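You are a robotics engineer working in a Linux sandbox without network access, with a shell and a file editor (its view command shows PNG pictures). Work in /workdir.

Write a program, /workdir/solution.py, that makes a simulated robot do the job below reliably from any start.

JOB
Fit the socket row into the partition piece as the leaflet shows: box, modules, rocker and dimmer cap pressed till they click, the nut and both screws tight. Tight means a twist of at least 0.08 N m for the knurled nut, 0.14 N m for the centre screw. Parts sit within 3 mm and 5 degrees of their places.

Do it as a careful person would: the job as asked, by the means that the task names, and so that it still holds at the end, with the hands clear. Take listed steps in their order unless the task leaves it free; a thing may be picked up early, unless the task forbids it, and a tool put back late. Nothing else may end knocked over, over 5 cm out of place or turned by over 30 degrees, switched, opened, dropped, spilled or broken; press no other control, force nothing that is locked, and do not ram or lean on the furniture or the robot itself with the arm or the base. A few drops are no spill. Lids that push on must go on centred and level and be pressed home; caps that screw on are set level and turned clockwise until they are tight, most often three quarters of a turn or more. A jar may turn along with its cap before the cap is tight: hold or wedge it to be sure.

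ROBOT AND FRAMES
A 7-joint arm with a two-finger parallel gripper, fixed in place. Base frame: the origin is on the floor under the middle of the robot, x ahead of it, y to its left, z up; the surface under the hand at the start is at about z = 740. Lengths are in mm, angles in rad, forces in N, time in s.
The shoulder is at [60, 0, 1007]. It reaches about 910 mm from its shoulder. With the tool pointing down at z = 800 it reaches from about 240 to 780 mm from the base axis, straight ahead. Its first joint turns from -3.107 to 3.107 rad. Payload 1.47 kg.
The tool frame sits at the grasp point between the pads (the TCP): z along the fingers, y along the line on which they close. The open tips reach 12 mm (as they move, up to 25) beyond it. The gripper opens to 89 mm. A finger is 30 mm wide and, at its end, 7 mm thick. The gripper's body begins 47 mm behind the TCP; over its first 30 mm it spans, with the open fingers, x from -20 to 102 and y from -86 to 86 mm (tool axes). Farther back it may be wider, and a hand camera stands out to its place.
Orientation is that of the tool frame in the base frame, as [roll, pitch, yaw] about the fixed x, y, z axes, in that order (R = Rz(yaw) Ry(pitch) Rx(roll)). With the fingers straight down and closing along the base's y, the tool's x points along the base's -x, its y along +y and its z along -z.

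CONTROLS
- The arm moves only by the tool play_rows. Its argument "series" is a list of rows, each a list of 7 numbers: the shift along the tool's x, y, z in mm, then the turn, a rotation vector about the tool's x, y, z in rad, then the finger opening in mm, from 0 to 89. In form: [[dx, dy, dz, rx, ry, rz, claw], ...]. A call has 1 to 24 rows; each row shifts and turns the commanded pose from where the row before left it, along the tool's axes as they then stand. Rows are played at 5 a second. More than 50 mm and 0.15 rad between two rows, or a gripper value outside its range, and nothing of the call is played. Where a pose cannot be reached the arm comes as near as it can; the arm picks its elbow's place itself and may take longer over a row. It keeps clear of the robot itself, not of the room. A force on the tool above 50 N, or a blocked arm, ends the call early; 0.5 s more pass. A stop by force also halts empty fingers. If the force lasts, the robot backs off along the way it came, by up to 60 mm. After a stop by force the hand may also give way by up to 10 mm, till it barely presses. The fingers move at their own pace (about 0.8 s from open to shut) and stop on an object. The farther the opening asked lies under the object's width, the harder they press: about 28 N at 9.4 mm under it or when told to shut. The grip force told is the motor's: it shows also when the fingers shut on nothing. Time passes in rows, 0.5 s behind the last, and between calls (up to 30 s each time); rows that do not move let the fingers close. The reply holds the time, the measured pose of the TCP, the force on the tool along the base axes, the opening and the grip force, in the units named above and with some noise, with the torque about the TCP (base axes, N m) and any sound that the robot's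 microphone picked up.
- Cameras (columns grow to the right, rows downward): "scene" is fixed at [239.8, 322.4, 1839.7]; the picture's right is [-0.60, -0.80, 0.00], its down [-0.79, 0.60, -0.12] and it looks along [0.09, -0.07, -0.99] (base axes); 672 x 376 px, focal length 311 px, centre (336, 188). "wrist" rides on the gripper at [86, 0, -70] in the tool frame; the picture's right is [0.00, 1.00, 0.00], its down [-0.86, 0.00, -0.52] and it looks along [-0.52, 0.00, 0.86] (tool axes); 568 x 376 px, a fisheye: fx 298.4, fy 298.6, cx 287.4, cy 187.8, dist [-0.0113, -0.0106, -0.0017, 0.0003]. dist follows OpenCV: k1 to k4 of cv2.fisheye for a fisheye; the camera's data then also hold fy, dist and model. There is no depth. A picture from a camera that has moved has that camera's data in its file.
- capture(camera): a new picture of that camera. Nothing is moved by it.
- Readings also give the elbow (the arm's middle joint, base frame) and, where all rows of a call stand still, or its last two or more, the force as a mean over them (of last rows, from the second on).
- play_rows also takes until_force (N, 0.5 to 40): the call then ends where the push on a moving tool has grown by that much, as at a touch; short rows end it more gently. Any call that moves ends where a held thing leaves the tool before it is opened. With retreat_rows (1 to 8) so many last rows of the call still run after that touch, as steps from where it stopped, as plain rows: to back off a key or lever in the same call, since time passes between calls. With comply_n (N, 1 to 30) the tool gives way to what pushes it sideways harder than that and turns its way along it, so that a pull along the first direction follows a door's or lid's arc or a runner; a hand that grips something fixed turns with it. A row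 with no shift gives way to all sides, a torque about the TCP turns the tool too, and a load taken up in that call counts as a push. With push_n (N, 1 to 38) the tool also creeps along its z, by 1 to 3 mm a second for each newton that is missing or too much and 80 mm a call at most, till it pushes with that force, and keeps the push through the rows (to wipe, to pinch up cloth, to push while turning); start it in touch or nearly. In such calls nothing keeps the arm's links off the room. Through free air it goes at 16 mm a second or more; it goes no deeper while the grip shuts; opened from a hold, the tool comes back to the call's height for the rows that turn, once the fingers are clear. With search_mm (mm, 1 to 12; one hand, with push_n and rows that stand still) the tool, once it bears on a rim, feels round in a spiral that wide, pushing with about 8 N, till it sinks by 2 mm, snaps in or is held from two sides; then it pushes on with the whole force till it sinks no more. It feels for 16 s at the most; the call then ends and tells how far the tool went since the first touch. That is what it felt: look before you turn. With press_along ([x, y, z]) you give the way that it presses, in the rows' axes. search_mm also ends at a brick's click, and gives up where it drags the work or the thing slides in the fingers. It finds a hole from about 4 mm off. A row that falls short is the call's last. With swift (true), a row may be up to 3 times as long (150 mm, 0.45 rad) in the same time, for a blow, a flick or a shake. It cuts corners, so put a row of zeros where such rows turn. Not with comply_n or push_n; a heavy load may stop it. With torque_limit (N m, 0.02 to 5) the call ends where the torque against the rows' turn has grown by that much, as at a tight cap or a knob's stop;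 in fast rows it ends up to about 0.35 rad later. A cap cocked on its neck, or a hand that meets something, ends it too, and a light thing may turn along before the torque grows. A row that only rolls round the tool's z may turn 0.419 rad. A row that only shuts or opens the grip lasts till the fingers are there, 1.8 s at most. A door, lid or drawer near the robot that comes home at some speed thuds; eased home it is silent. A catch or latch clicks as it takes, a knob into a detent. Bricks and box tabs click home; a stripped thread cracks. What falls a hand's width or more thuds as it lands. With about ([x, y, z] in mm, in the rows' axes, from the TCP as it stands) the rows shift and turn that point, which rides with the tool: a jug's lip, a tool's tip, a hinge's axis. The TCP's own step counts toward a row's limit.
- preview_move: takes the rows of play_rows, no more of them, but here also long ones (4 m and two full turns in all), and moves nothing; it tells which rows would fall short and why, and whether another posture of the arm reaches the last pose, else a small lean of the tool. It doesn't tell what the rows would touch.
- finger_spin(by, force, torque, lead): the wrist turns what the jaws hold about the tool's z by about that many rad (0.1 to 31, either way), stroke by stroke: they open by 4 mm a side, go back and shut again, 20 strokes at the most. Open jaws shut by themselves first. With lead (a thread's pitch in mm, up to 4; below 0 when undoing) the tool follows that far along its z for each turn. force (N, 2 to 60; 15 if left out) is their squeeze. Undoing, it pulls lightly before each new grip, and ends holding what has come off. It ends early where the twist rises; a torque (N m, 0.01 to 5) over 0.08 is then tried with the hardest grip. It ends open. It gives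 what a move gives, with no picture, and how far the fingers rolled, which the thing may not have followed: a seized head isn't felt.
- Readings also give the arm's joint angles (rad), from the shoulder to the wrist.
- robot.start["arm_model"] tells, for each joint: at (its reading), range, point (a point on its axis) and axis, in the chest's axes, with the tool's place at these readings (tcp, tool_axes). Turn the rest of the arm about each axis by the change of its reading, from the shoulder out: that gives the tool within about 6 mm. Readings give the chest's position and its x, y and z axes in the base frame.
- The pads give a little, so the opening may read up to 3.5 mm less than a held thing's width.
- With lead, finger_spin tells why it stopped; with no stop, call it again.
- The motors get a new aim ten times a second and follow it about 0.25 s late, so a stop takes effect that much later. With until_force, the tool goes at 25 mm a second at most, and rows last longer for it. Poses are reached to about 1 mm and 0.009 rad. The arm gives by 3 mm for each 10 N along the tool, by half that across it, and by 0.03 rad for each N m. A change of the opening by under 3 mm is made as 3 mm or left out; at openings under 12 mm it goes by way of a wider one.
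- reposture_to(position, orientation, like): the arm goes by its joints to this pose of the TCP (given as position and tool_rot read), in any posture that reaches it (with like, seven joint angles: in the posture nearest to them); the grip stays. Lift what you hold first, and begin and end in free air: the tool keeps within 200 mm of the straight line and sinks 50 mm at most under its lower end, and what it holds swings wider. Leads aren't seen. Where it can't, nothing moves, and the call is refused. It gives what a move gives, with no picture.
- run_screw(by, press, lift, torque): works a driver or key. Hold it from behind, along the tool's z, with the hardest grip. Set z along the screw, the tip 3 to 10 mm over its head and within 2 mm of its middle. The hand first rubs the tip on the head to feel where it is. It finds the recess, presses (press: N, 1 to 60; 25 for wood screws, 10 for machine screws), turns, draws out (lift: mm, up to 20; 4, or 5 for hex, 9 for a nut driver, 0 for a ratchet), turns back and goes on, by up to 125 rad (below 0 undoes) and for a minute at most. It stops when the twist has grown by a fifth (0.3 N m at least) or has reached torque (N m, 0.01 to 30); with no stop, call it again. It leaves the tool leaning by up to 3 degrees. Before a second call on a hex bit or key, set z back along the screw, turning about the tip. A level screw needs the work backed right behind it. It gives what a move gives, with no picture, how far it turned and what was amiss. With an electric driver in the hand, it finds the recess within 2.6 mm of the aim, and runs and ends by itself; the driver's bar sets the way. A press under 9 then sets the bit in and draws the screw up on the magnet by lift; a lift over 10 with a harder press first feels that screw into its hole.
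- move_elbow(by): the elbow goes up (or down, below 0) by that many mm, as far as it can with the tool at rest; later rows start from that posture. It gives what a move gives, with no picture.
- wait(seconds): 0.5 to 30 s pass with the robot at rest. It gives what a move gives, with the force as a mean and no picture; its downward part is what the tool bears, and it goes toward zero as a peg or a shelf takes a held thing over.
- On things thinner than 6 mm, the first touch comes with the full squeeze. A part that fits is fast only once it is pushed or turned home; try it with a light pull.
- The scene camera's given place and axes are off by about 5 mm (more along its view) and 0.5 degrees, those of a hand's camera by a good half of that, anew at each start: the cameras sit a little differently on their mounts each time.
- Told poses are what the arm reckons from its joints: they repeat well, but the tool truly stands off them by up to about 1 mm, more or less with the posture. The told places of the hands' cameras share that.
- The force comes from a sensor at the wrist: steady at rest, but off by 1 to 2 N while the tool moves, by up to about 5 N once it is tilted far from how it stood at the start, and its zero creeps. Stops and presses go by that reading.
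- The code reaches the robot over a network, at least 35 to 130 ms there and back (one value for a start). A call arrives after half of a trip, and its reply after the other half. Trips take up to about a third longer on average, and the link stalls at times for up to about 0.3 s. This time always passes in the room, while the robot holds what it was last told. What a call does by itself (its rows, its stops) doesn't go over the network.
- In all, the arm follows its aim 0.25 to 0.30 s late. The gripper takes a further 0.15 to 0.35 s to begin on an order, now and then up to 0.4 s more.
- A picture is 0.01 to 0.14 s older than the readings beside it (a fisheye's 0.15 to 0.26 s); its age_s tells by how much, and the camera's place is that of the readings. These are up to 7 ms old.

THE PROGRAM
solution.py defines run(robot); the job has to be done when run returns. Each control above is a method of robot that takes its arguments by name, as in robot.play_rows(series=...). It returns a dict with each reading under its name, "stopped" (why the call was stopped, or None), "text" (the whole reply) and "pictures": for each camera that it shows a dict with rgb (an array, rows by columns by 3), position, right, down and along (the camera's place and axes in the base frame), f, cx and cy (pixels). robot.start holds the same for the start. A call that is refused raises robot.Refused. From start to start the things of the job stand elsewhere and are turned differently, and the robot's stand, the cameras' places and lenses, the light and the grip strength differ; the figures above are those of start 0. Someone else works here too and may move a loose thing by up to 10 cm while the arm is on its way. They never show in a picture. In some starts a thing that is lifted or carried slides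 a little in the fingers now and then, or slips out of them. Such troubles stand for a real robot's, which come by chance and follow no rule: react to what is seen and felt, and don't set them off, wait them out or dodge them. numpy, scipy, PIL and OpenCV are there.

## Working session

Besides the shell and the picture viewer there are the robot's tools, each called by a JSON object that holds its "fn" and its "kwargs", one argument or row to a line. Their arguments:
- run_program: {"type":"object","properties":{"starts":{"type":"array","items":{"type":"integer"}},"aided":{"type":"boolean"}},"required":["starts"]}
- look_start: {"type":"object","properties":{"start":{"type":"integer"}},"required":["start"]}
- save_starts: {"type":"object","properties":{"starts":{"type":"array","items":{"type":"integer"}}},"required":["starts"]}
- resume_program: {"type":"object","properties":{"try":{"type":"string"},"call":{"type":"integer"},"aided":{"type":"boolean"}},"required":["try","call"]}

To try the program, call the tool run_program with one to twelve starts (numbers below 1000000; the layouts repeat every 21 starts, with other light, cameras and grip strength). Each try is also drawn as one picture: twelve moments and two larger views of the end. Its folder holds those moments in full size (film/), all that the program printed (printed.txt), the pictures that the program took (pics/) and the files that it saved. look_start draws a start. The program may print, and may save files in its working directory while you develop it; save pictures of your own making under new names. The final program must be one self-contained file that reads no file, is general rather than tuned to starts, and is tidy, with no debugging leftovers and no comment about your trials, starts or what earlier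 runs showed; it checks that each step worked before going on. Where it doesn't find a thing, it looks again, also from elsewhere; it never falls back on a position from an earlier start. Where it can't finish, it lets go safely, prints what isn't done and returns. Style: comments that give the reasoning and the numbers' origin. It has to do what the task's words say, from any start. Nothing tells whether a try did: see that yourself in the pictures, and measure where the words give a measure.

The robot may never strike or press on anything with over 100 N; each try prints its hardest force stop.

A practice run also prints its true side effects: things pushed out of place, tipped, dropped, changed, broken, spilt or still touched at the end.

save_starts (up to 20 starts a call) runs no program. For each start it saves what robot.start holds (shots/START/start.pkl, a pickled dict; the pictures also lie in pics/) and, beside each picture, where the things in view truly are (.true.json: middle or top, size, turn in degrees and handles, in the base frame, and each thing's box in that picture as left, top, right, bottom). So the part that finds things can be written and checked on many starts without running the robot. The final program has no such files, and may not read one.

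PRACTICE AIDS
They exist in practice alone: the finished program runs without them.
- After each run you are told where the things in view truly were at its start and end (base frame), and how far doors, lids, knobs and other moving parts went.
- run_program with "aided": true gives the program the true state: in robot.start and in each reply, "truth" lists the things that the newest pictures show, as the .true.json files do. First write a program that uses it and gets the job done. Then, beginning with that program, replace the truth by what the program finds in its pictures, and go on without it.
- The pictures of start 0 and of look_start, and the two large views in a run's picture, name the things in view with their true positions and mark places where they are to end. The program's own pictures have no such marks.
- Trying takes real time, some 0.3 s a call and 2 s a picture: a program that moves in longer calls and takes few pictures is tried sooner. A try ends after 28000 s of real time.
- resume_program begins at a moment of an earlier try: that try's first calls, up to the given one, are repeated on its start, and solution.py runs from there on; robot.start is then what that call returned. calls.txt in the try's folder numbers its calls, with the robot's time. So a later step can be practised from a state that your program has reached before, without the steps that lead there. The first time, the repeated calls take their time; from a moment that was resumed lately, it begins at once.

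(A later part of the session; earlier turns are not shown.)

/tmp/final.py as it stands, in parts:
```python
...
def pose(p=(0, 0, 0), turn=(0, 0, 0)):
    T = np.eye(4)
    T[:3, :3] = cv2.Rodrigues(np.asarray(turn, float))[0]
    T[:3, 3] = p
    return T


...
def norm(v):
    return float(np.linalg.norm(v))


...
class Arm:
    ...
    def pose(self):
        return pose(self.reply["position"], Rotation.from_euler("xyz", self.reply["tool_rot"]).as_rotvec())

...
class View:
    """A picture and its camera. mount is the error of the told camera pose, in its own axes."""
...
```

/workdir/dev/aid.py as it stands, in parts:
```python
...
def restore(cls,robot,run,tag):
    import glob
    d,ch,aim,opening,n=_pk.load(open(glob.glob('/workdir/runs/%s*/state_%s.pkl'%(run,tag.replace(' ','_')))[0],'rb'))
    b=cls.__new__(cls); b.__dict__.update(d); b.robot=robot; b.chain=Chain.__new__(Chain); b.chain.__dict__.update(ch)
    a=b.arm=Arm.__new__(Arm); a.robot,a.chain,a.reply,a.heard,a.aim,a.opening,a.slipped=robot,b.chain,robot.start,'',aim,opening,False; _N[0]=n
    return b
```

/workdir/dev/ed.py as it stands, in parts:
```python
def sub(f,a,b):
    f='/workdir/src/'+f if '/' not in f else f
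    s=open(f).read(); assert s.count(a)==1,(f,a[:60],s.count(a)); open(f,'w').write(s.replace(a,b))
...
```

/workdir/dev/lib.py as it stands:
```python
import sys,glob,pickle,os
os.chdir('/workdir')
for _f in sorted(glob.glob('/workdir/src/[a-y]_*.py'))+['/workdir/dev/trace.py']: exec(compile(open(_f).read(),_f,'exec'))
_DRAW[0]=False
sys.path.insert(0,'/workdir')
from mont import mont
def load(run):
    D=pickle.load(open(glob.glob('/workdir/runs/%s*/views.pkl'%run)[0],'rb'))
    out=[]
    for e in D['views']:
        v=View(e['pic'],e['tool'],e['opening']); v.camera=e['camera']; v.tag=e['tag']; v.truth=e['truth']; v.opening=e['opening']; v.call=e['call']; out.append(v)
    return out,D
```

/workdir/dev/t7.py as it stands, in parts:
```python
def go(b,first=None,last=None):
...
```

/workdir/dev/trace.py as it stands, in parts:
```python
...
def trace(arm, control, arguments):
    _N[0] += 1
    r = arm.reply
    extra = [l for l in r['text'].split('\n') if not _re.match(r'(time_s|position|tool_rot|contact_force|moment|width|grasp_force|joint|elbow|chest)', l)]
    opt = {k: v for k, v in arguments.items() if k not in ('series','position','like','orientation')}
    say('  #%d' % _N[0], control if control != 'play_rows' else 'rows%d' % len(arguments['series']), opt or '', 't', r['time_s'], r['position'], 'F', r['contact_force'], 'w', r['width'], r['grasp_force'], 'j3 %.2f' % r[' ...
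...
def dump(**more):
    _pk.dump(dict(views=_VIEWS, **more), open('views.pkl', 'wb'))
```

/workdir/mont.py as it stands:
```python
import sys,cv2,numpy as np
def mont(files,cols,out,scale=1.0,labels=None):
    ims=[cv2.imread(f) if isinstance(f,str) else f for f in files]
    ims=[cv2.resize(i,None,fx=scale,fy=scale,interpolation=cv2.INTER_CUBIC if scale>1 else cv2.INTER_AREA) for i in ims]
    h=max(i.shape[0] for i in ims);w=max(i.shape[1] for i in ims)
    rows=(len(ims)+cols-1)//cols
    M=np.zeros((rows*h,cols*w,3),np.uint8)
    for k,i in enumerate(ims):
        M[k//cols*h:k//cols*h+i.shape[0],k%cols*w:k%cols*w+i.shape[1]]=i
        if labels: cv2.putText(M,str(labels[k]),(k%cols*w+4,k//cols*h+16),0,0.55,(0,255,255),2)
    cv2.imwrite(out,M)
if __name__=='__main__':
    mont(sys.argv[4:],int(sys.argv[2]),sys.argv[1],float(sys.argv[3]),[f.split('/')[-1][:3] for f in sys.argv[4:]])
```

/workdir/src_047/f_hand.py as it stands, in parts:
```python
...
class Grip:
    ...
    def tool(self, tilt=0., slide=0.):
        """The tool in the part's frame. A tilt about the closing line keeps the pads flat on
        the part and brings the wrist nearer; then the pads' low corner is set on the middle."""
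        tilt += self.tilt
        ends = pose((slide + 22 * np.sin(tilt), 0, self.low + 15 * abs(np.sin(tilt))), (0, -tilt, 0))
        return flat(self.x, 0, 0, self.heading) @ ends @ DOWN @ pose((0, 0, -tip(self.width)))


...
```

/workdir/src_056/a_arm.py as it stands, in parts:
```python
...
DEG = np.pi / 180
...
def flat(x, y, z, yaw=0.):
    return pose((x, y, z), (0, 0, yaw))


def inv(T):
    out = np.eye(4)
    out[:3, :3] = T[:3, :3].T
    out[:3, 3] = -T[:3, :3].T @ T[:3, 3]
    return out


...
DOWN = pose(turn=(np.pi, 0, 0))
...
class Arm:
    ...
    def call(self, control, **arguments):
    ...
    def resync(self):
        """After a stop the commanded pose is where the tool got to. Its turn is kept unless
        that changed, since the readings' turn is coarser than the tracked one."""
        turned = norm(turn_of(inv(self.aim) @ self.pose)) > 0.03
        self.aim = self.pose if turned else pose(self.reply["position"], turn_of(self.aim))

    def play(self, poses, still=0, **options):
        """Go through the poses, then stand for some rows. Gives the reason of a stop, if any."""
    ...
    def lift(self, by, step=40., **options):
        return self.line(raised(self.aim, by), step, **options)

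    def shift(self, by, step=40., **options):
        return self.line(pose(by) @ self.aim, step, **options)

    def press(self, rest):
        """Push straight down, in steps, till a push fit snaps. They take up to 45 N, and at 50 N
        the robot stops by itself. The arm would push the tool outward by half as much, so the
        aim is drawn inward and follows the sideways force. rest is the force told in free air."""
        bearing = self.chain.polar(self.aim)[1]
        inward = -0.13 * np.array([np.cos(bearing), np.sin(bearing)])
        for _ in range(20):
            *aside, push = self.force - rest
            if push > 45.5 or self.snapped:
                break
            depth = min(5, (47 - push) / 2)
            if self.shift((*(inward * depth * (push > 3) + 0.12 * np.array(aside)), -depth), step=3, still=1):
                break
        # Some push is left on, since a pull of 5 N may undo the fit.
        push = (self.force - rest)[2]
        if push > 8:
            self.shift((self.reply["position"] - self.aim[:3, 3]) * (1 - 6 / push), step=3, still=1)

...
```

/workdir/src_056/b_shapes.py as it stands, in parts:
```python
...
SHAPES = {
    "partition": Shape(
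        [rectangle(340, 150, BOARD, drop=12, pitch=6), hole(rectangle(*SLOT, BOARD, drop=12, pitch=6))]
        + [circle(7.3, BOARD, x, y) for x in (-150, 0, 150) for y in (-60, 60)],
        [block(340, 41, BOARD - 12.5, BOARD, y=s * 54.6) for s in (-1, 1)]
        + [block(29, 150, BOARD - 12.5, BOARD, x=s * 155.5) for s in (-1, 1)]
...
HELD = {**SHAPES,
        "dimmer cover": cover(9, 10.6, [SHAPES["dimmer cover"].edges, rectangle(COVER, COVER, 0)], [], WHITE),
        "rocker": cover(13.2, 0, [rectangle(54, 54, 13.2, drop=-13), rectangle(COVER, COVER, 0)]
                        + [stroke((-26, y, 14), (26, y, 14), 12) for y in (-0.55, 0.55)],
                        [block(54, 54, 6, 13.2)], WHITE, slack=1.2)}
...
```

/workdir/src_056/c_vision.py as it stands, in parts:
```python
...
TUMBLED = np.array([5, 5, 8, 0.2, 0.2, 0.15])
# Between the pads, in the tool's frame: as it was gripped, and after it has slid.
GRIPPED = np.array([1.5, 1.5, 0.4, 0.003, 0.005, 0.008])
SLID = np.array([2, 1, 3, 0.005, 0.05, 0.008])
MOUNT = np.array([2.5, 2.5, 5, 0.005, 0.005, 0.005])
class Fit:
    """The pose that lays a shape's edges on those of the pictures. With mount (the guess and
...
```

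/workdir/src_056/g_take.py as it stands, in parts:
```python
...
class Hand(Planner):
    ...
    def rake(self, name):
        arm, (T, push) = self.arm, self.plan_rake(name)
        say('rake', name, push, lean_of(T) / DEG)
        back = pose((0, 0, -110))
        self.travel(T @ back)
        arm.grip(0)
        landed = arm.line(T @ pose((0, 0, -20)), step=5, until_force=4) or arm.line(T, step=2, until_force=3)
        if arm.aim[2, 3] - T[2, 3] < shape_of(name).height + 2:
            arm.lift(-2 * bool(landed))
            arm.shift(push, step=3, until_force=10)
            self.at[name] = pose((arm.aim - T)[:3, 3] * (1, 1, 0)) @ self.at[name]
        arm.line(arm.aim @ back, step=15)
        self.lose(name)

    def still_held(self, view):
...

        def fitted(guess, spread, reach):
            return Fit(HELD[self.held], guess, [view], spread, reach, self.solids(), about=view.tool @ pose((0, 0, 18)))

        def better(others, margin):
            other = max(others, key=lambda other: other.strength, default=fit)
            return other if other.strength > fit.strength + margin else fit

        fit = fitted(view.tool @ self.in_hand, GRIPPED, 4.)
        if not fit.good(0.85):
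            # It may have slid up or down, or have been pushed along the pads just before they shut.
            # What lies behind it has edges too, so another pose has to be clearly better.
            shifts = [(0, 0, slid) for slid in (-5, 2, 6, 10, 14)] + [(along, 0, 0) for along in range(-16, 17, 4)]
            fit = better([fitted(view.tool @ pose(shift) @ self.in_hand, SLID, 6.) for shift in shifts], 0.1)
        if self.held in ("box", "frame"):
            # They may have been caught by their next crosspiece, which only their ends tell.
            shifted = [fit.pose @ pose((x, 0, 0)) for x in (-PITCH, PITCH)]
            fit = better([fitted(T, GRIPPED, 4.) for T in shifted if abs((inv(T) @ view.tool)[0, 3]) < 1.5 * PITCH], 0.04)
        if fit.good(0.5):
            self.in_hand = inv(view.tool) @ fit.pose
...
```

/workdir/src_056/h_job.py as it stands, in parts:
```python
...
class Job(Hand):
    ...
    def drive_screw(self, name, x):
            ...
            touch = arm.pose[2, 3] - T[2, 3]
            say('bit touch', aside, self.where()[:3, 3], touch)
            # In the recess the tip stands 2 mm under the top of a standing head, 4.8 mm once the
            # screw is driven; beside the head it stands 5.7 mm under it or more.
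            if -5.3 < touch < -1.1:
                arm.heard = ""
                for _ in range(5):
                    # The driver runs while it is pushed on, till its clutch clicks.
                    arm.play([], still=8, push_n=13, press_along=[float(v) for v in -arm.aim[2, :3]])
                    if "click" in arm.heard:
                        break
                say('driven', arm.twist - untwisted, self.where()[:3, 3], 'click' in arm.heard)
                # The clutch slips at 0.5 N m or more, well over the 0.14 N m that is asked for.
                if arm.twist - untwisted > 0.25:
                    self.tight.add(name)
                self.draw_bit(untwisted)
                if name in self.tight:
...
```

View /workdir/v/a.png

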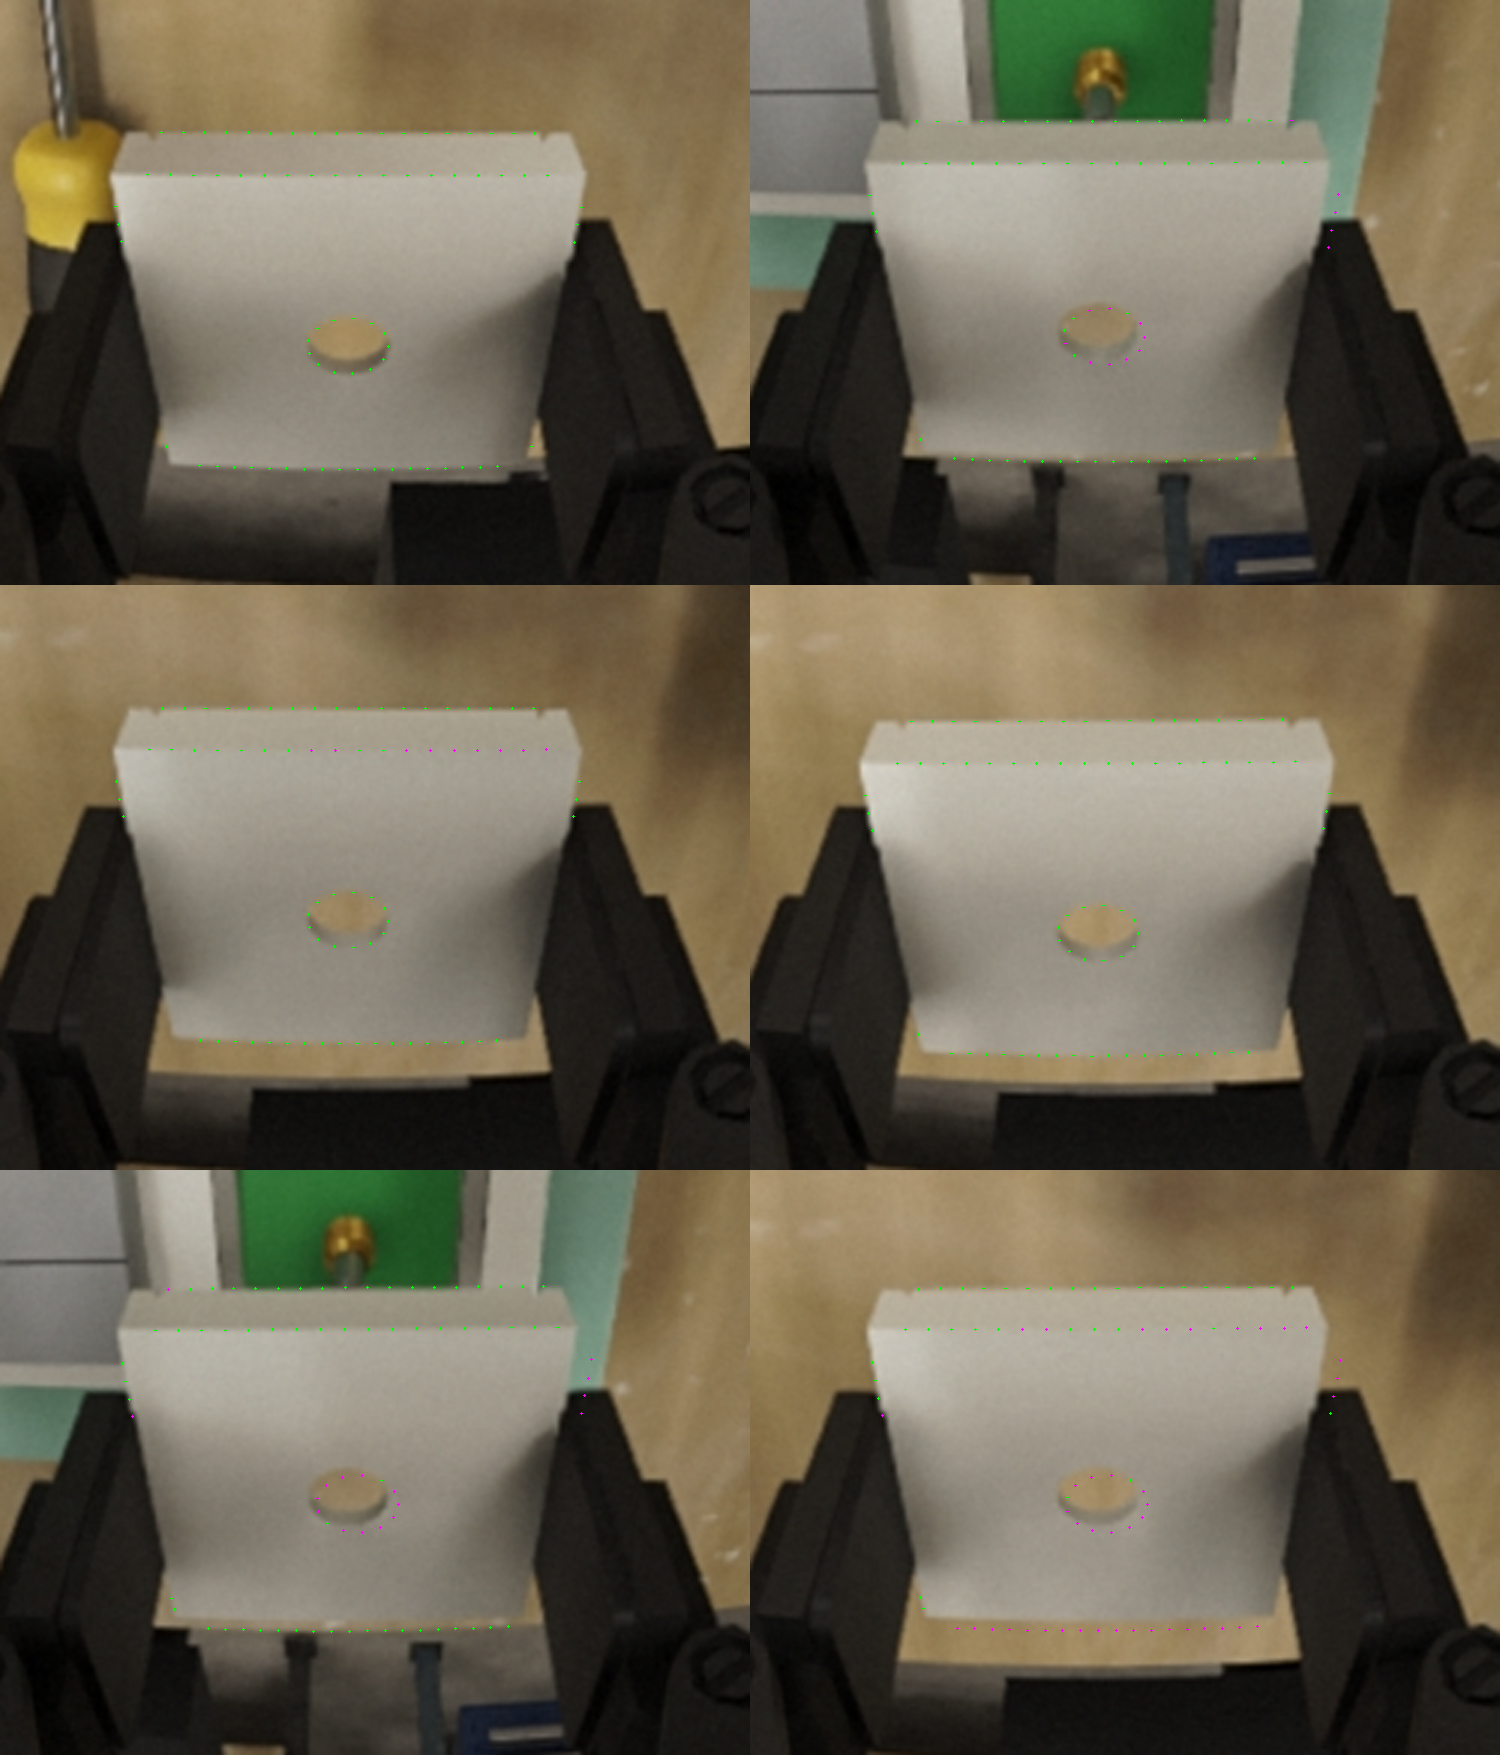

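```bash
cd /workdir; cat > dev/ih4.py <<'EOF'
# line-up pictures: present fit against pure slides, from the pose measured after the grip
exec(open('/workdir/dev/lib.py').read())
import re,types
def mk(e):
    v=View(e['pic'],e['tool'],e['opening']); v.camera=e['camera']; return v
def say(*a): pass
def trace_fit(*a): pass
out=[]
for run in sys.argv[2:]:
    D=pickle.load(open('/workdir/runs/%s/views.pkl'%run,'rb'))['views']
    L=open('/workdir/runs/%s/trace.txt'%run,errors='ignore').read().split('\n')
    prev=None
    for i,l in enumerate(L):
        if l.startswith(('grip ','landed')): prev=None
        m=re.match(r'  #\d+ capture (\d+) (.*)',l)
        if m and m.group(2) in SHAPES and m.group(2)!='screw':
            name=m.group(2); j=i+1
            while L[j].startswith('   fit') and name in L[j]: j+=1
            if not L[j].startswith('in hand'): prev=None; continue
            p=np.array(L[j].split('[')[1].split(']')[0].split(),float); r=np.array(L[j].split('[')[2].split(']')[0].split(),float)
            now=pose(p,r*DEG)@inv(DOWN)
            if prev is not None and name!='driver':
                v=mk(D[int(m.group(1))]); ab=v.tool@pose((0,0,18)); F=[]
                for z,sp in ((0,GRIPPED),(1.5,np.array([0.3,0.2,2,0.003,0.02,0.004])),(4,np.array([0.3,0.2,2,0.003,0.02,0.004]))):
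                    f=Fit(HELD[name],v.tool@pose((0,0,z))@prev,[v],sp,4.,about=ab); F.append((f.share,f.strength,(inv(v.tool)@f.pose-prev)[:3,3]))
                out.append((run,m.group(1),name,(now-prev)[:3,3],F))
            prev=now
    del D
pickle.dump(out,open(sys.argv[1],'wb'))
EOF
(python3 dev/ih4.py /tmp/p1.pkl $(ls runs | grep -E '^056') & python3 dev/ih4.py /tmp/p2.pkl $(ls runs | grep -E '^055'); wait); python3 - <<'EOF'
import pickle,numpy as np
np.set_printoptions(precision=1,suppress=True)
O=pickle.load(open('/tmp/p1.pkl','rb'))+pickle.load(open('/tmp/p2.pkl','rb')); print(len(O))
for run,i,name,d,F in O:
    b=max(F,key=lambda f:f[1])
    if np.linalg.norm(F[0][2])>0.9 or np.linalg.norm(b[2])>0.9 or np.linalg.norm(d)>0.9: print(run,i,name,d,'|',' | '.join('%.2f %.2f %s'%f for f in F))
EOF
```

```text
342
056_start100 97 dimmer cover [-1.3  0.   2.6] | 0.29 0.25 [-0.9 -0.4  0.9] | 0.97 0.75 [-1.   0.   2.3] | 0.55 0.44 [-0.7 -0.   3.1]
056_start94 92 dimmer cover [1.6 0.8 0.3] | 0.81 0.54 [1.6 0.8 0.3] | 0.92 0.60 [-0. -0.  2.] | 0.90 0.60 [-0.1 -0.   2.1]
056_start94 96 dimmer cover [2.3 1.2 0.3] | 0.79 0.54 [2.3 1.2 0.3] | 0.78 0.53 [-0.1 -0.   2.8] | 0.99 0.62 [ 0.1 -0.   3.9]
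056_start95 33 data module [-0.2  0.   2.8] | 0.41 0.23 [-0.1 -0.  -0. ] | 0.84 0.61 [-0.2 -0.   2.7] | 0.83 0.60 [-0.2 -0.   2.8]
056_start95 42 dimmer module [ 1.8 -0.4  1.4] | 0.54 0.39 [ 1.6  0.2 -0.4] | 0.85 0.59 [-0.3  0.1  2.8] | 0.68 0.51 [-0.5  0.1  2.5]
055_start79 29 power module [-0.4  0.   3.1] | 0.30 0.20 [-1.3  0.2  0.3] | 0.78 0.56 [-0.3  0.   3. ] | 0.78 0.56 [-0.3  0.   3. ]
055_start79 45 frame [-0.2 -0.   3.1] | 0.42 0.27 [0.5 0.1 0.2] | 0.89 0.72 [-0.2 -0.   3.1] | 0.89 0.72 [-0.2 -0.   3.1]
055_start79 48 frame [-0.2  0.   1.7] | 0.94 0.67 [-0.2  0.   1.7] | 0.93 0.67 [-0.2  0.   1.8] | 0.93 0.67 [-0.2  0.   1.8]
055_start79 79 rocker [-0.8  0.3  0.5] | 0.77 0.46 [-0.6  0.2  0.2] | 0.80 0.47 [-0.1  0.1 -0.2] | 0.12 0.05 [-0.1  0.1  3.6]
055_start80 88 rocker [0.6 0.  0.1] | 0.99 0.83 [ 1.   0.5 -0.6] | 0.96 0.80 [-0.   0.4  0.5] | 0.97 0.80 [-0.3  0.4  0.8]
055_start81 39 data module [-0.1 -0.   4.4] | 0.40 0.28 [-0.2 -0.5  0.2] | 0.47 0.33 [ 0.1 -0.   1.6] | 0.86 0.62 [-0.1  0.   4.8]
055_start81 51 frame [-0.1  0.   2.9] | 0.72 0.53 [ 0.3 -0.3  1.6] | 0.89 0.74 [-0.1  0.   2.9] | 0.89 0.74 [-0.1  0.   2.9]
055_start81 82 rocker [ 0.4  0.  -0.3] | 1.00 0.78 [-1.5  0.5  0.9] | 0.76 0.59 [-0.3  0.4  0.3] | 0.50 0.40 [0.2 0.4 2.4]
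055_start81 85 rocker [0. 0. 0.] | 1.00 0.78 [ 0.9  0.  -0.3] | 1.00 0.78 [ 0.4  0.  -0. ] | 0.68 0.46 [-0.1 -0.   1.5]
055_start82 30 box [-0.2  0.   4. ] | 0.33 0.24 [-0.8 -0.   0.8] | 0.69 0.48 [-1.2  0.1  1.1] | 0.97 0.64 [-0.1  0.   3.9]
055_start82 100 rocker [-0.   0.2  0.1] | 0.97 0.65 [-1.1  0.1  0.5] | 0.96 0.63 [-0.2 -0.  -0.3] | 0.16 0.06 [0.  0.  3.4]
055_start82 106 dimmer cover [-0.4 -0.1  0.1] | 0.93 0.68 [-0.9 -0.1  0.4] | 0.96 0.70 [-0.7 -0.1  0.3] | 0.16 0.10 [-0.  -0.1  1.6]
055_start83 114 rocker [1.1 0.  0.1] | 0.62 0.47 [ 1.  -0.5  0. ] | 0.67 0.48 [ 0.2 -0.4  0.5] | 0.59 0.43 [-0.  -0.5  2.7]
055_start83 136 rocker [ 0.2  0.  -0.1] | 0.96 0.72 [ 2.  -0.5 -0.7] | 0.99 0.78 [ 0.1 -0.4  0.9] | 0.65 0.52 [ 0.1 -0.5  2.5]
055_start83 139 rocker [8.9 0.1 0.1] | 0.68 0.40 [-1.2 -0.5 -0.1] | 0.59 0.36 [ 0.2 -0.5  0.7] | 0.61 0.36 [ 0.1 -0.5  1.2]
055_start83 142 rocker [ 0.2  0.  -0. ] | 0.99 0.78 [ 2.  -0.4 -0.8] | 0.97 0.77 [ 0.1 -0.4  0.9] | 0.67 0.54 [ 0.1 -0.5  2.4]
055_start83 145 rocker [ 9.4  0.1 -1.9] | 0.63 0.45 [-0.5 -0.5 -0.5] | 0.81 0.51 [-0.2 -0.4 -1.3] | 0.56 0.44 [ 0.2 -0.6  4.1]
055_start83 422 rocker [ 0.4  0.1 -0.3] | 0.66 0.45 [0.1 0.3 0.5] | 0.96 0.65 [-1.   0.   0.8] | 0.68 0.46 [-0.3  0.   0.9]
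055_start84 83 rocker [ 0.4 -0.1 -0.2] | 0.94 0.70 [ 0.9 -0.2 -0.7] | 0.93 0.68 [ 0.4 -0.  -0.2] | 0.49 0.33 [-0.2  0.1  1.6]
055_start85 89 rocker [-0.4  0.   0.2] | 0.97 0.80 [ 1.   0.5 -0.5] | 0.94 0.76 [-0.1  0.3  0.5] | 0.49 0.34 [0.  0.3 3.5]
055_start85 92 rocker [ 0.5  0.  -0.1] | 0.82 0.64 [ 1.6  0.5 -0.4] | 0.94 0.71 [-0.1  0.4  1.2] | 0.74 0.54 [0.1 0.4 2.5]
055_start86 84 rocker [-1.2  0.   0.5] | 0.99 0.83 [ 0.4  0.5 -0.3] | 1.00 0.83 [-0.   0.4  0.1] | 0.52 0.39 [0.  0.3 6.1]
055_start87 85 rocker [-0.4  0.   0.1] | 0.97 0.74 [ 1.3  0.5 -0.8] | 0.99 0.75 [0.1 0.4 0.4] | 0.76 0.61 [-0.   0.4  1.5]
055_start88 54 dimmer module [3.2 0.  2.1] | 0.26 0.19 [-0.5 -0.4  0.4] | 0.47 0.32 [-0.   0.   1.9] | 0.77 0.47 [ 0.  -0.1  4.2]
055_start88 142 rocker [-1.1  0.   0.4] | 0.96 0.66 [-0.3  0.6  0.1] | 0.94 0.65 [-0.2  0.5 -0. ] | 0.54 0.38 [0.1 0.4 4. ]
055_start88 145 rocker [-0.1  0.2  0.1] | 0.94 0.63 [-1.4  0.4  0.7] | 0.49 0.34 [-0.1  0.2  0.4] | 0.13 0.07 [ 0.2 -0.   2.8]
055_start88 151 dimmer cover [ 0.8 -0.1  1. ] | 0.86 0.58 [ 0.6 -0.1  1.1] | 0.96 0.63 [-0.   0.   1.8] | 0.96 0.63 [-0.1  0.   1.9]
055_start89 54 socket cover [ 1.  -0.   1.2] | 0.91 0.62 [ 1.  -0.   1.2] | 0.96 0.65 [-0.   0.   2.1] | 0.95 0.65 [-0.   0.   2.1]
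055_start89 60 data cover [ 0.4 -0.   2.9] | 0.35 0.24 [-0.2 -0.1  0.3] | 0.96 0.75 [ 0.1 -0.   3.2] | 0.96 0.75 [ 0.1 -0.   3.2]
055_start89 83 rocker [ 0.4  0.  -0.1] | 0.97 0.83 [ 2.   0.4 -0.9] | 0.99 0.81 [0.  0.4 1. ] | 0.75 0.60 [0.  0.4 2. ]
055_start89 92 dimmer cover [-0.2 -0.1  5.5] | 0.32 0.14 [0.7 0.3 0. ] | 0.36 0.22 [0.1 0.1 2.5] | 0.97 0.73 [ 0.  -0.   5.3]
055_start90 38 rocker [ 0.   0.  -0.3] | 0.69 0.51 [-1.2  0.5  0.3] | 0.87 0.57 [0.2 0.4 3.8] | 0.84 0.62 [0.2 0.4 4.3]
```

```bash
cd /workdir; grep -n "TROUBLE\|bit touch\|driven\|board touch\|standing\|pecked" runs/056_start95/trace.txt | cut -c1-170 | head -70; echo; grep -n "50 N\|force on the tool" runs/056_start93/trace.txt | head -3 | cut -c1-300
```

```text
779:pecked 0.10315647118602556 [-30.88   0.27  84.5 ] [0.13, 0.01, -0.08]
787:standing 0.9363065
811:pecked -0.18384031476830387 [-102.41   -0.04   84.19] [0.1, 0.03, -0.08]
819:standing 0.942855
849:board touch 4.745264761642716
854:bit touch (0, 0) [-36.22  -0.09  80.24] -5.099999999999909
860:driven 0.0 [-35.14   4.78  77.67] False
876:bit touch (np.float64(-0.8322936730942848), np.float64(1.8185948536513634)) [-36.08   0.64  79.84] -5.499999999999886
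880:bit touch (np.float64(-1.9910961790008663), np.float64(0.1885099625169708)) [-36.    -1.99  79.74] -5.599999999999909
884:bit touch (np.float64(-1.1588025059065827), np.float64(-1.6300848911343924)) [-35.59  -2.7   79.64] -5.699999999999932
888:bit touch (np.float64(0.8322936730942846), np.float64(-1.8185948536513634)) [-33.77  -1.19  85.64] 0.3000000000001819
892:bit touch (np.float64(1.9910961790008663), np.float64(-0.18850996251697105)) [-35.86  -1.28  79.65] -5.699999999999932
896:bit touch (np.float64(1.1588025059065816), np.float64(1.6300848911343933)) [-35.76   1.31  79.44] -5.899999999999864
900:bit touch (np.float64(-3.228330298802929), np.float64(-1.5930735958614688)) [-35.82  -3.89  79.34] -5.999999999999886
904:bit touch (np.float64(-0.23452294528720793), np.float64(-3.5923528485010787)) [-34.58  -3.49  79.65] -5.699999999999932
908:bit touch (np.float64(2.99380735351572), np.float64(-1.9992792526396101)) [-31.44  -0.4   85.64] 0.3000000000001819
912:bit touch (np.float64(3.22833029880293), np.float64(1.593073595861467)) [-35.2    3.45  79.34] -5.999999999999886
916:bit touch (np.float64(0.2345229452872084), np.float64(3.5923528485010787)) [-35.8    2.09  79.44] -5.899999999999864
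920:bit touch (np.float64(-2.993807353515722), np.float64(1.9992792526396082)) [-38.65  -1.57  82.64] -2.699999999999932
926:driven 0.020000000000000004 [-38.89   1.57  82.54] False
940:TROUBLE the bit finds no recess
996:board touch 0.679178075601385
1001:bit touch (0, 0) [-36.    -0.73  79.18] -2.1000000000000227
1005:driven 0.76 [-36.61  -0.24  74.88] True
1030:board touch 0.43653955818365375
1035:bit touch (0, 0) [-105.6     0.17   79.35] -1.7000000000000455
1038:driven 0.77 [-105.58    0.33   75.56] True

152:  #92 rows24 {'until_force': 10} t 161.8 [495.2, -170.0, 769.1] F [0.3, 0.1, 3.1] w 0.0 0.0 j3 -0.09 stops so far: 1, the hardest at 50 N | stopped in row 8: the force on the tool passed its limit at 50 N (the readings are from after the stop); the commanded pose is now the measured one
153:  #93 rows8  t 164.0 [495.0, -98.7, 852.9] F [0.1, 0.4, 0.0] w 0.0 0.0 j3 0.02 stops so far: 1, the hardest at 50 N
154:  #94 rows3  t 166.2 [495.1, -98.8, 852.8] F [0.0, 0.4, 0.0] w 88.8 0.1 j3 0.02  | stops so far: 1, the hardest at 50 N
```

```bash
cd /workdir; sed -n '138,175p' runs/056_start93/trace.txt | cut -c1-230 | grep -v "rows1 "; grep "^at cap" runs/056_start93/trace.txt; echo; sed -n '820,862p' runs/056_start95/trace.txt | cut -c1-200;  sed -n '940,1001p' runs/056_start95/trace.txt | grep "in hand\|fit\|grip\|driver" | cut -c1-200
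```

```text
  #80 rows16 {'until_force': 4} t 131.6 [525.1, -280.0, 781.7] F [0.1, 0.2, 0.1] w 35.6 27.7 j3 0.00 
  #81 rows9 {'until_force': 3} t 133.9 [525.6, -279.8, 771.1] F [-0.2, 0.5, 0.6] w 35.6 27.7 j3 0.00 stopped in row 9: FORCE
set down 1.1203156178802374 roll 1.4787793334710982e-06 lean 0.0914519593593895
  #82 rows3  t 135.5 [525.6, -279.8, 771.1] F [-0.1, 0.2, 0.1] w 48.0 0.0 j3 0.00 
  #83 rows2  t 136.5 [525.3, -279.8, 810.4] F [0.1, 0.4, -0.3] w 48.0 0.0 j3 0.01 
  #84 rows2  t 137.5 [524.6, -279.8, 861.2] F [-0.1, 0.6, -0.2] w 48.0 0.0 j3 0.01 
rake second screw [ 0.07 70.    0.  ] 39.99999999999999
  #85 reposture_to  t 147.2 [524.3, -279.7, 900.7] F [0.1, 0.2, 0.3] w 48.0 0.0 j3 0.01 
  #86 reposture_to  t 149.0 [495.3, -119.9, 890.3] F [-0.1, 0.3, 0.1] w 48.0 0.0 j3 0.07 
  #87 reposture_to  t 149.9 [495.1, -120.2, 850.0] F [-0.2, 0.7, 0.0] w 48.0 0.1 j3 0.06 
  #88 rows3  t 152.1 [494.9, -120.2, 850.1] F [0.0, 0.5, 0.3] w 0.0 20.2 j3 0.06 
  #89 rows18 {'until_force': 4} t 156.3 [495.4, -178.7, 781.1] F [0.0, 0.6, 0.2] w 0.0 20.6 j3 -0.10 
  #90 rows11 {'until_force': 3} t 159.0 [495.9, -188.1, 770.4] F [-0.1, 1.0, 1.4] w 0.0 20.0 j3 -0.11 stopped in row 10: FORCE
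  #92 rows24 {'until_force': 10} t 161.8 [495.2, -170.0, 769.1] F [0.3, 0.1, 3.1] w 0.0 0.0 j3 -0.09 stops so far: 1, the hardest at 50 N | stopped in row 8: the force on the tool passed its limit at 50 N (the readings are from af
  #93 rows8  t 164.0 [495.0, -98.7, 852.9] F [0.1, 0.4, 0.0] w 0.0 0.0 j3 0.02 stops so far: 1, the hardest at 50 N
  #94 rows3  t 166.2 [495.1, -98.8, 852.8] F [0.0, 0.4, 0.0] w 88.8 0.1 j3 0.02  | stops so far: 1, the hardest at 50 N
  #95 reposture_to  t 169.8 [426.5, -100.4, 975.4] F [0.1, 0.3, -0.1] w 88.8 0.0 j3 -0.01 stops so far: 1, the hardest at 50 N
  #97 capture 22 None
  #98 reposture_to  t 171.8 [391.7, -219.3, 967.3] F [-0.1, 0.8, 0.0] w 88.8 0.0 j3 -0.01 stops so far: 1, the hardest at 50 N
  #100 capture 23 None
  #101 reposture_to  t 174.2 [529.8, -223.3, 968.1] F [0.2, 0.4, 0.1] w 88.8 0.0 j3 0.04 stops so far: 1, the hardest at 50 N
  #103 capture 24 None
  #104 reposture_to  t 176.1 [526.8, -92.3, 967.6] F [0.0, -0.2, -0.3] w 88.8 0.1 j3 -0.01 stops so far: 1, the hardest at 50 N
  #106 capture 25 None
  #107 reposture_to  t 178.2 [457.8, -155.7, 967.7] F [0.0, 0.5, -0.2] w 88.8 0.1 j3 -0.01 stops so far: 1, the hardest at 50 N
  #109 capture 26 None
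brass spot 0.5337602 [3. 0.]
  #110 reposture_to  t 180.9 [458.1, -158.9, 852.4] F [-0.2, 0.3, 0.5] w 88.8 0.1 j3 0.01 stops so far: 1, the hardest at 50 N
  #112 capture 27 None
   screw fit [ 492.78 -173.84  740.9 ] -103.15376081105912 [np.float64(0.974), np.float64(0.8)] 1.158494
rake second screw [ 0.04 45.    0.  ] 30.000000000000004
at cap [-2.55 10.31  0.76] 0

== saved the socket cover's screw at call 460
grip driver heading 90.0 lean 39.941337941918064 opening 58.0 tool [ -0.     1.34 200.09] 42 True cost 0.0
  #461 rows3  t 743.6 [319.2, 368.6, 863.1] F [0.2, -0.6, 0.2] w 88.8 0.0 j3 0.05 
  #462 reposture_to  t 744.7 [319.4, 368.8, 903.0] F [-0.3, -0.7, 0.0] w 88.8 0.1 j3 0.01 
  #463 reposture_to  t 747.9 [188.5, 724.4, 1069.8] F [0.3, -0.8, -0.2] w 88.8 0.1 j3 0.05 
  #464 reposture_to  t 749.0 [188.8, 723.9, 1029.0] F [0.1, -0.6, 0.1] w 88.8 0.0 j3 0.04 
  #465 rows1  t 749.8 [188.5, 723.9, 1030.1] F [0.2, -0.7, 0.1] w 88.8 0.1 j3 0.04 
  #466 capture 73 None
   fit 197 ['driver'] [189.32 724.47 741.17] [  0.29  -0.01 134.31] share 0.95 n 94 str 0.74
  #467 rows3  t 751.8 [188.5, 723.9, 1030.0] F [0.0, -0.7, 0.1] w 58.0 0.0 j3 0.04 
  #468 rows1  t 752.6 [189.5, 723.5, 1016.8] F [0.1, -0.7, 0.3] w 58.0 0.1 j3 0.03 
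  #469 rows13 {'until_force': 6} t 756.2 [189.2, 723.5, 941.1] F [0.0, -0.8, 0.2] w 58.0 0.0 j3 -0.01 
  #470 rows3  t 758.0 [189.2, 723.5, 941.3] F [0.0, -0.8, 0.2] w 42.0 28.0 j3 -0.01 
  #471 rows4  t 759.4 [189.0, 723.3, 1030.8] F [0.2, -0.8, -3.7] w 42.0 27.5 j3 0.07 
  #472 rows1  t 760.2 [189.1, 723.3, 1030.9] F [0.3, -0.7, -3.1] w 42.0 28.3 j3 0.07 
  #473 capture 74 driver
   fit 198 ['driver'] [189.16 724.79 830.5 ] [  0.34  -0.29 134.11] share 1.00 n 88 str 0.72
in hand [127.51   0.31 154.61] [31.02 31.16 86.19]
  #474 rows24  t 766.6 [389.6, 474.8, 996.9] F [0.0, -0.1, -2.3] w 42.0 27.9 j3 -0.28 
  #475 rows16  t 770.4 [404.6, 366.6, 1051.9] F [-0.3, -0.2, -1.5] w 42.0 27.4 j3 -0.45 
  #476 reposture_to  t 771.8 [403.8, 367.2, 1050.6] F [-0.1, 0.0, -1.5] w 42.0 26.9 j3 0.00 
  #477 rows1  t 772.6 [404.0, 367.2, 1051.2] F [-0.3, -0.1, -1.5] w 42.0 27.5 j3 0.00 
  #478 capture 75 driver
   fit 199 ['driver'] [403.5  368.6  850.84] [   0.07    0.33 -135.13] share 1.00 n 88 str 0.75
in hand [127.28   0.38 154.74] [30.92 31.08 86.21]
   fit 200 ['partition'] [428.3  341.47 740.4 ] [ -0.01  -0.01 -45.26] share 1.00 n 55 str 0.78
  #479 rows2  t 773.8 [363.2, 325.5, 1051.3] F [-0.5, -0.2, -1.4] w 42.0 27.8 j3 -0.01 
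  #480 rows10 {'until_force': 4} t 776.4 [363.6, 326.7, 1002.2] F [-0.5, -0.2, -1.1] w 42.0 27.4 j3 -0.00 
  #481 rows13 {'until_force': 3} t 777.7 [363.2, 326.1, 1002.0] F [-0.6, -0.1, -0.9] w 42.0 27.7 j3 -0.00 stopped in row 4: FORCE
board touch 4.745264761642716
  #482 rows1  t 778.5 [362.8, 325.8, 1041.2] F [-0.2, 0.2, -1.3] w 42.0 27.2 j3 -0.00 
  #483 rows2  t 779.7 [403.8, 366.8, 1040.9] F [-0.5, -0.3, -1.9] w 42.0 27.2 j3 0.02 
  #484 rows4 {'until_force': 4} t 781.1 [403.3, 366.2, 1030.8] F [-0.3, -0.2, -1.6] w 42.0 27.4 j3 0.02 
  #485 rows12 {'until_force': 3} t 784.1 [403.5, 367.3, 1021.0] F [-0.9, 0.1, 0.1] w 42.0 27.8 j3 0.02 
bit touch (0, 0) [-36.22  -0.09  80.24] -5.099999999999909
  #486 rows8 {'push_n': 13, 'press_along': [0.6374510038804293, 0.0023314793154615987, 0.770487366448039]} t 786.3 [405.4, 367.5, 1018.3] F [-0.1, 0.7, 9.2] w 42.0 27.1 j3 0.02 
  #487 rows8 {'push_n': 13, 'press_along': [0.6374510038804293, 0.0023314793154615987, 0.770487366448039]} t 788.5 [405.2, 367.7, 1018.4] F [-0.3, 0.0, 9.7] w 42.0 27.3 j3 0.02 
  #488 rows8 {'push_n': 13, 'press_along': [0.6374510038804293, 0.0023314793154615987, 0.770487366448039]} t 790.7 [405.3, 367.9, 1018.3] F [-0.1, -0.2, 11.3] w 42.0 27.4 j3 0.02 
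  #489 rows8 {'push_n': 13, 'press_along': [0.6374510038804293, 0.0023314793154615987, 0.770487366448039]} t 793.0 [405.2, 367.7, 1018.4] F [-0.5, 0.1, 9.2] w 42.0 26.9 j3 0.02 
  #490 rows8 {'push_n': 13, 'press_along': [0.6374510038804293, 0.0023314793154615987, 0.770487366448039]} t 795.1 [405.3, 367.8, 1018.4] F [0.2, 1.0, 8.6] w 42.0 27.2 j3 0.02 
driven 0.0 [-35.14   4.78  77.67] False
  #491 rows3  t 796.4 [404.5, 367.5, 1018.1] F [-0.1, 0.6, 6.0] w 42.0 27.8 j3 0.02 
drawn -0.2999999999999545 [0.2 0.8 7.6] 0.03 -0.757
  #550 capture 76 driver
   fit 201 ['driver'] [190.47 725.36 830.12] [ -0.32  -0.28 134.12] share 0.72 n 88 str 0.50
   fit 202 ['driver'] [194.53 729.21 834.76] [ -1.37  -2.71 134.08] share 0.68 n 88 str 0.50
   fit 203 ['driver'] [195.48 730.14 829.05] [ -1.54  -3.1  134.07] share 0.74 n 88 str 0.55
   fit 204 ['driver'] [195.73 730.38 825.58] [ -1.55  -3.15 134.09] share 1.00 n 88 str 0.75
   fit 205 ['driver'] [195.59 730.26 825.52] [ -1.5   -3.05 134.09] share 1.00 n 88 str 0.75
   fit 206 ['driver'] [195.44 730.1  825.46] [ -1.46  -2.93 134.1 ] share 1.00 n 88 str 0.74
   fit 207 ['driver'] [190.08 724.87 845.11] [ -0.27  -0.03 134.11] share 0.51 n 88 str 0.36
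   fit 208 ['driver'] [192.87 727.53 841.41] [ -1.    -1.73 134.11] share 0.57 n 88 str 0.42
   fit 209 ['driver'] [193.88 728.63 835.87] [ -1.18  -2.3  134.09] share 0.65 n 88 str 0.48
   fit 210 ['driver'] [194.13 728.81 834.66] [ -1.26  -2.43 134.09] share 0.68 n 88 str 0.50
   fit 211 ['driver'] [195.38 729.99 831.35] [ -1.53  -3.07 134.08] share 0.73 n 88 str 0.53
   fit 212 ['driver'] [195.97 730.66 825.7 ] [ -1.63  -3.36 134.08] share 1.00 n 88 str 0.75
   fit 213 ['driver'] [196.05 730.72 825.73] [ -1.66  -3.42 134.09] share 1.00 n 88 str 0.75
   fit 214 ['driver'] [196.74 731.35 815.67] [ -1.73  -3.59 134.07] share 0.80 n 88 str 0.60
   fit 215 ['driver'] [186.4  718.65 815.49] [ -1.1   -1.61 134.26] share 0.42 n 88 str 0.27
in hand [123.77   0.51 163.06] [28.83 28.94 86.69]
driver down 0.9836676074583011 [ 0.  -1.  -1.8]
grip driver heading 90.0 lean 40.00000000000003 opening 58.0 tool [ -0.     1.34 200.09] 42 True cost 0.0
   fit 216 ['driver'] [189.84 725.71 740.94] [  0.03   0.02 134.23] share 0.93 n 96 str 0.73
  #566 capture 78 driver
   fit 217 ['driver'] [189.54 725.11 831.55] [ -0.02   0.14 134.13] share 1.00 n 88 str 0.72
in hand [127.52   0.23 153.75] [31.19 31.2  86.05]
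  #571 capture 79 driver
   fit 218 ['driver'] [403.54 367.41 851.18] [  -0.08   -0.03 -135.27] share 1.00 n 88 str 0.74
in hand [127.42   0.21 153.79] [31.16 31.15 86.04]
   fit 219 ['partition'] [428.09 341.72 740.4 ] [ -0.01   0.   -45.25] share 1.00 n 55 str 0.77
```

```bash
cd /workdir; grep -h "^board touch" runs/05[356]*/trace.txt | awk '{printf "%.1f ", $3}' | tr ' ' '\n' | sort -n | tr '\n' ' '; cat > /tmp/e.py <<'EOF'
import sys; sys.path.insert(0,'dev')
from ed import *
sub('src/a_arm.py','''    def press(self, rest):''','''    def bearing_down(self, force):
        """The options that keep a downward push through a call."""
        return {"push_n": force, "press_along": [float(v) for v in -self.aim[2, :3]]}

    def press(self, rest):''')
sub('src/h_job.py','''arm.play([], still=8, push_n=13, press_along=[float(v) for v in -arm.aim[2, :3]])''','''arm.play([], still=8, **arm.bearing_down(13))''')
sub('src/g_take.py','''            arm.lift(-2 * bool(landed))
            arm.shift(push, step=3, until_force=10)
''','''            # On top of the part the fingers keep a light push, so that they ride over what stands out.
            arm.shift(push, step=2, until_force=10, **(arm.bearing_down(5) if landed else {}))
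            arm.resync()
''')
sub('src/c_vision.py','''# Between the pads, in the tool's frame: as it was gripped, and after it has slid.
GRIPPED = np.array([1.5, 1.5, 0.4, 0.003, 0.005, 0.008])
''','''# Between the pads, in the tool's frame: as it was gripped, after it has sagged, and after it has slid any way.
GRIPPED = np.array([1.5, 1.5, 0.4, 0.003, 0.005, 0.008])
SAGGED = np.array([0.3, 0.2, 2, 0.003, 0.02, 0.004])
''')
sub('src/g_take.py','''        fit = fitted(view.tool @ self.in_hand, GRIPPED, 4.)
''','''        fit = fitted(view.tool @ self.in_hand, GRIPPED, 4.)
        # In the picture a sag looks much like a shift along the pads, so it is always weighed against one.
        fit = better([fitted(view.tool @ pose((0, 0, sag)) @ self.in_hand, SAGGED, 4.) for sag in (1.5, 4, 6.5)], 0.02)
''')
EOF
python3 /tmp/e.py; cat > /tmp/r.py <<'EOF'
def run(robot):
  if abs(robot.start['position'][1]-288.4)<3:
    b=restore(Job,robot,'056_start96','trouble128'); b.grip=None
    b.at['nut']=flat(*b.at['nut'][:2,3],b.level)
  else:
    b=restore(Job,robot,'056_start93','finding the parts'); b.grip=None
  try: go(b,'finding the parts','clearing the opening')
  finally: dump()
EOF
./build.sh dev/t7.py /tmp/r.py; grep "== saved finding" runs/056_start93/trace.txt
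```

```text
-0.5 -0.3 -0.2 -0.2 -0.2 -0.1 -0.1 -0.1 -0.1 -0.1 -0.1 -0.0 -0.0 -0.0 -0.0 0.0 0.0 0.0 0.1 0.1 0.1 0.1 0.1 0.1 0.1 0.1 0.1 0.1 0.1 0.2 0.2 0.2 0.2 0.2 0.2 0.2 0.2 0.2 0.2 0.3 0.3 0.3 0.3 0.3 0.3 0.3 0.3 0.3 0.3 0.4 0.4 0.4 0.4 0.4 0.4 0.4 0.4 0.4 0.4 0.5 0.5 0.5 0.5 0.6 0.6 0.7 0.7 1.0 4.7 == saved finding the parts at call 64
```

{"fn": "resume_program", "kwargs": {
  "try": "056_start96",
  "call": 128
}}

```text
start 96: the program ran to its end; ended at 322 s after 53 calls; force stops 0; side effects: none; picture: runs/058_start96/film.png
truly, at the start (base frame, mm): four-way frame middle [252.0, 493.0, 746.0], turned 50.0 degrees; socket cover middle [92.0, 476.0, 747.0], turned 50.0 degrees; data cover middle [221.0, 626.0, 747.0], turned -55.0 degrees; dimmer cover middle [144.0, 566.0, 744.0], turned -39.0 degrees; cavity box middle [350.0, 212.0, 765.0], turned -38.0 degrees; power module middle [531.0, 94.0, 759.0], turned 65.0 degrees; data module middle [565.0, -21.0, 759.0], turned -56.0 degrees; switch module middle [664.0, 78.0, 759.0], turned 39.0 degrees; dimmer module middle [462.0, 28.0, 770.0], turned -43.0 degrees; switch rocker middle [332.0, 750.0, 747.0], turned -64.0 degrees; knurled nut middle [362.0, 407.0, 744.0], turned 74.0 degrees; dimmer cap middle [639.0, 234.0, 751.0], turned 36.0 degrees; electric cross screwdriver middle [188.0, 724.0, 899.0], turned 45.0 degrees; way bar (green end pushed in: it drives in; red: o middle [192.0, 721.0, 848.0], slid to 5.0 (shut -5.0, open 5.0); cross screwdriver middle [66.0, 587.0, 755.0], turned 45.0 degrees; electric cross screwdriver shaft middle [188.0, 725.0, 795.0], turned to -0.0 degrees (shut 0.0, open 360.0)
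truly, at the end (base frame, mm): four-way frame middle [252.0, 493.0, 746.0], turned 50.0 degrees; socket cover middle [92.0, 476.0, 747.0], turned 50.0 degrees; data cover middle [221.0, 626.0, 747.0], turned -55.0 degrees; dimmer cover middle [144.0, 566.0, 744.0], turned -39.0 degrees; cavity box middle [350.0, 212.0, 765.0], turned -38.0 degrees; power module middle [531.0, 94.0, 759.0], turned 65.0 degrees; data module middle [565.0, -21.0, 759.0], turned -56.0 degrees; switch module middle [664.0, 78.0, 759.0], turned 39.0 degrees; dimmer module middle [462.0, 28.0, 770.0], turned -43.0 degrees; switch rocker middle [332.0, 750.0, 747.0], turned -64.0 degrees; knurled nut middle [223.0, 336.0, 744.0], turned -38.0 degrees; dimmer cap middle [639.0, 234.0, 751.0], turned 36.0 degrees; cross screwdriver middle [66.0, 587.0, 755.0], turned 45.0 degrees; blank module middle [-27.0, 621.0, 779.0], turned -45.0 degrees; electric cross screwdriver middle [188.0, 724.0, 899.0], turned 45.0 degrees; tool block middle [188.0, 725.0, 775.0], turned 45.0 degrees
truly, parts that move: way bar (green end pushed in: it drives in; red: o slides from -5 (shut) to 5 (open) mm: 5 at the start, 5 to 5 on the way, 5 at the end; electric cross screwdriver shaft turns from 0 (shut) to 360 (open) degrees: -0 at the start, -0 to -0 on the way, -0 at the end
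```

{"fn": "resume_program", "kwargs": {
  "try": "056_start93",
  "call": 64
}}

```text
start 93: the program ran to its end; ended at 225 s after 71 calls; force stops 0; side effects: none; picture: runs/059_start93/film.png
truly, at the start (base frame, mm): four-way frame middle [470.0, 173.0, 746.0], turned -2.0 degrees; socket cover middle [344.0, 271.0, 747.0], turned 178.0 degrees; data cover middle [516.0, 270.0, 747.0], turned 0.0 degrees; dimmer cover middle [443.0, 291.0, 744.0], turned -92.0 degrees; cavity box middle [342.0, -37.0, 765.0], turned -99.0 degrees; power module middle [682.0, -406.0, 759.0], turned 116.0 degrees; data module middle [334.0, -378.0, 759.0], turned -93.0 degrees; switch module middle [439.0, -329.0, 759.0], turned -178.0 degrees; dimmer module middle [338.0, -267.0, 770.0], turned 16.0 degrees; switch rocker middle [762.0, 251.0, 747.0], turned 117.0 degrees; knurled nut middle [443.0, -422.0, 744.0], turned -5.0 degrees; dimmer cap middle [505.0, -57.0, 751.0], turned -162.0 degrees; socket row leaflet middle [800.0, -80.0, 873.0], turned -91.0 degrees
truly, at the end (base frame, mm): four-way frame middle [470.0, 173.0, 746.0], turned -2.0 degrees; socket cover middle [344.0, 271.0, 747.0], turned 178.0 degrees; data cover middle [516.0, 270.0, 747.0], turned 0.0 degrees; dimmer cover middle [443.0, 291.0, 744.0], turned -92.0 degrees; cavity box middle [342.0, -37.0, 765.0], turned -99.0 degrees; power module middle [682.0, -406.0, 759.0], turned 116.0 degrees; data module middle [334.0, -378.0, 759.0], turned -93.0 degrees; switch module middle [439.0, -329.0, 759.0], turned -178.0 degrees; dimmer module middle [338.0, -267.0, 770.0], turned 16.0 degrees; switch rocker middle [762.0, 251.0, 747.0], turned 117.0 degrees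; knurled nut middle [443.0, -422.0, 744.0], turned -5.0 degrees; dimmer cap middle [525.0, -279.0, 751.0], turned -73.0 degrees; centre screw middle [401.0, -397.0, 743.0], turned 148.0 degrees
truly, parts that move: way bar (green end pushed in: it drives in; red: o slides from -5 (shut) to 5 (open) mm: 5 at the start, 5 to 5 on the way, 5 at the end; electric cross screwdriver shaft turns from 0 (shut) to 360 (open) degrees: -0 at the start, -0 to -0 on the way, -0 at the end
```

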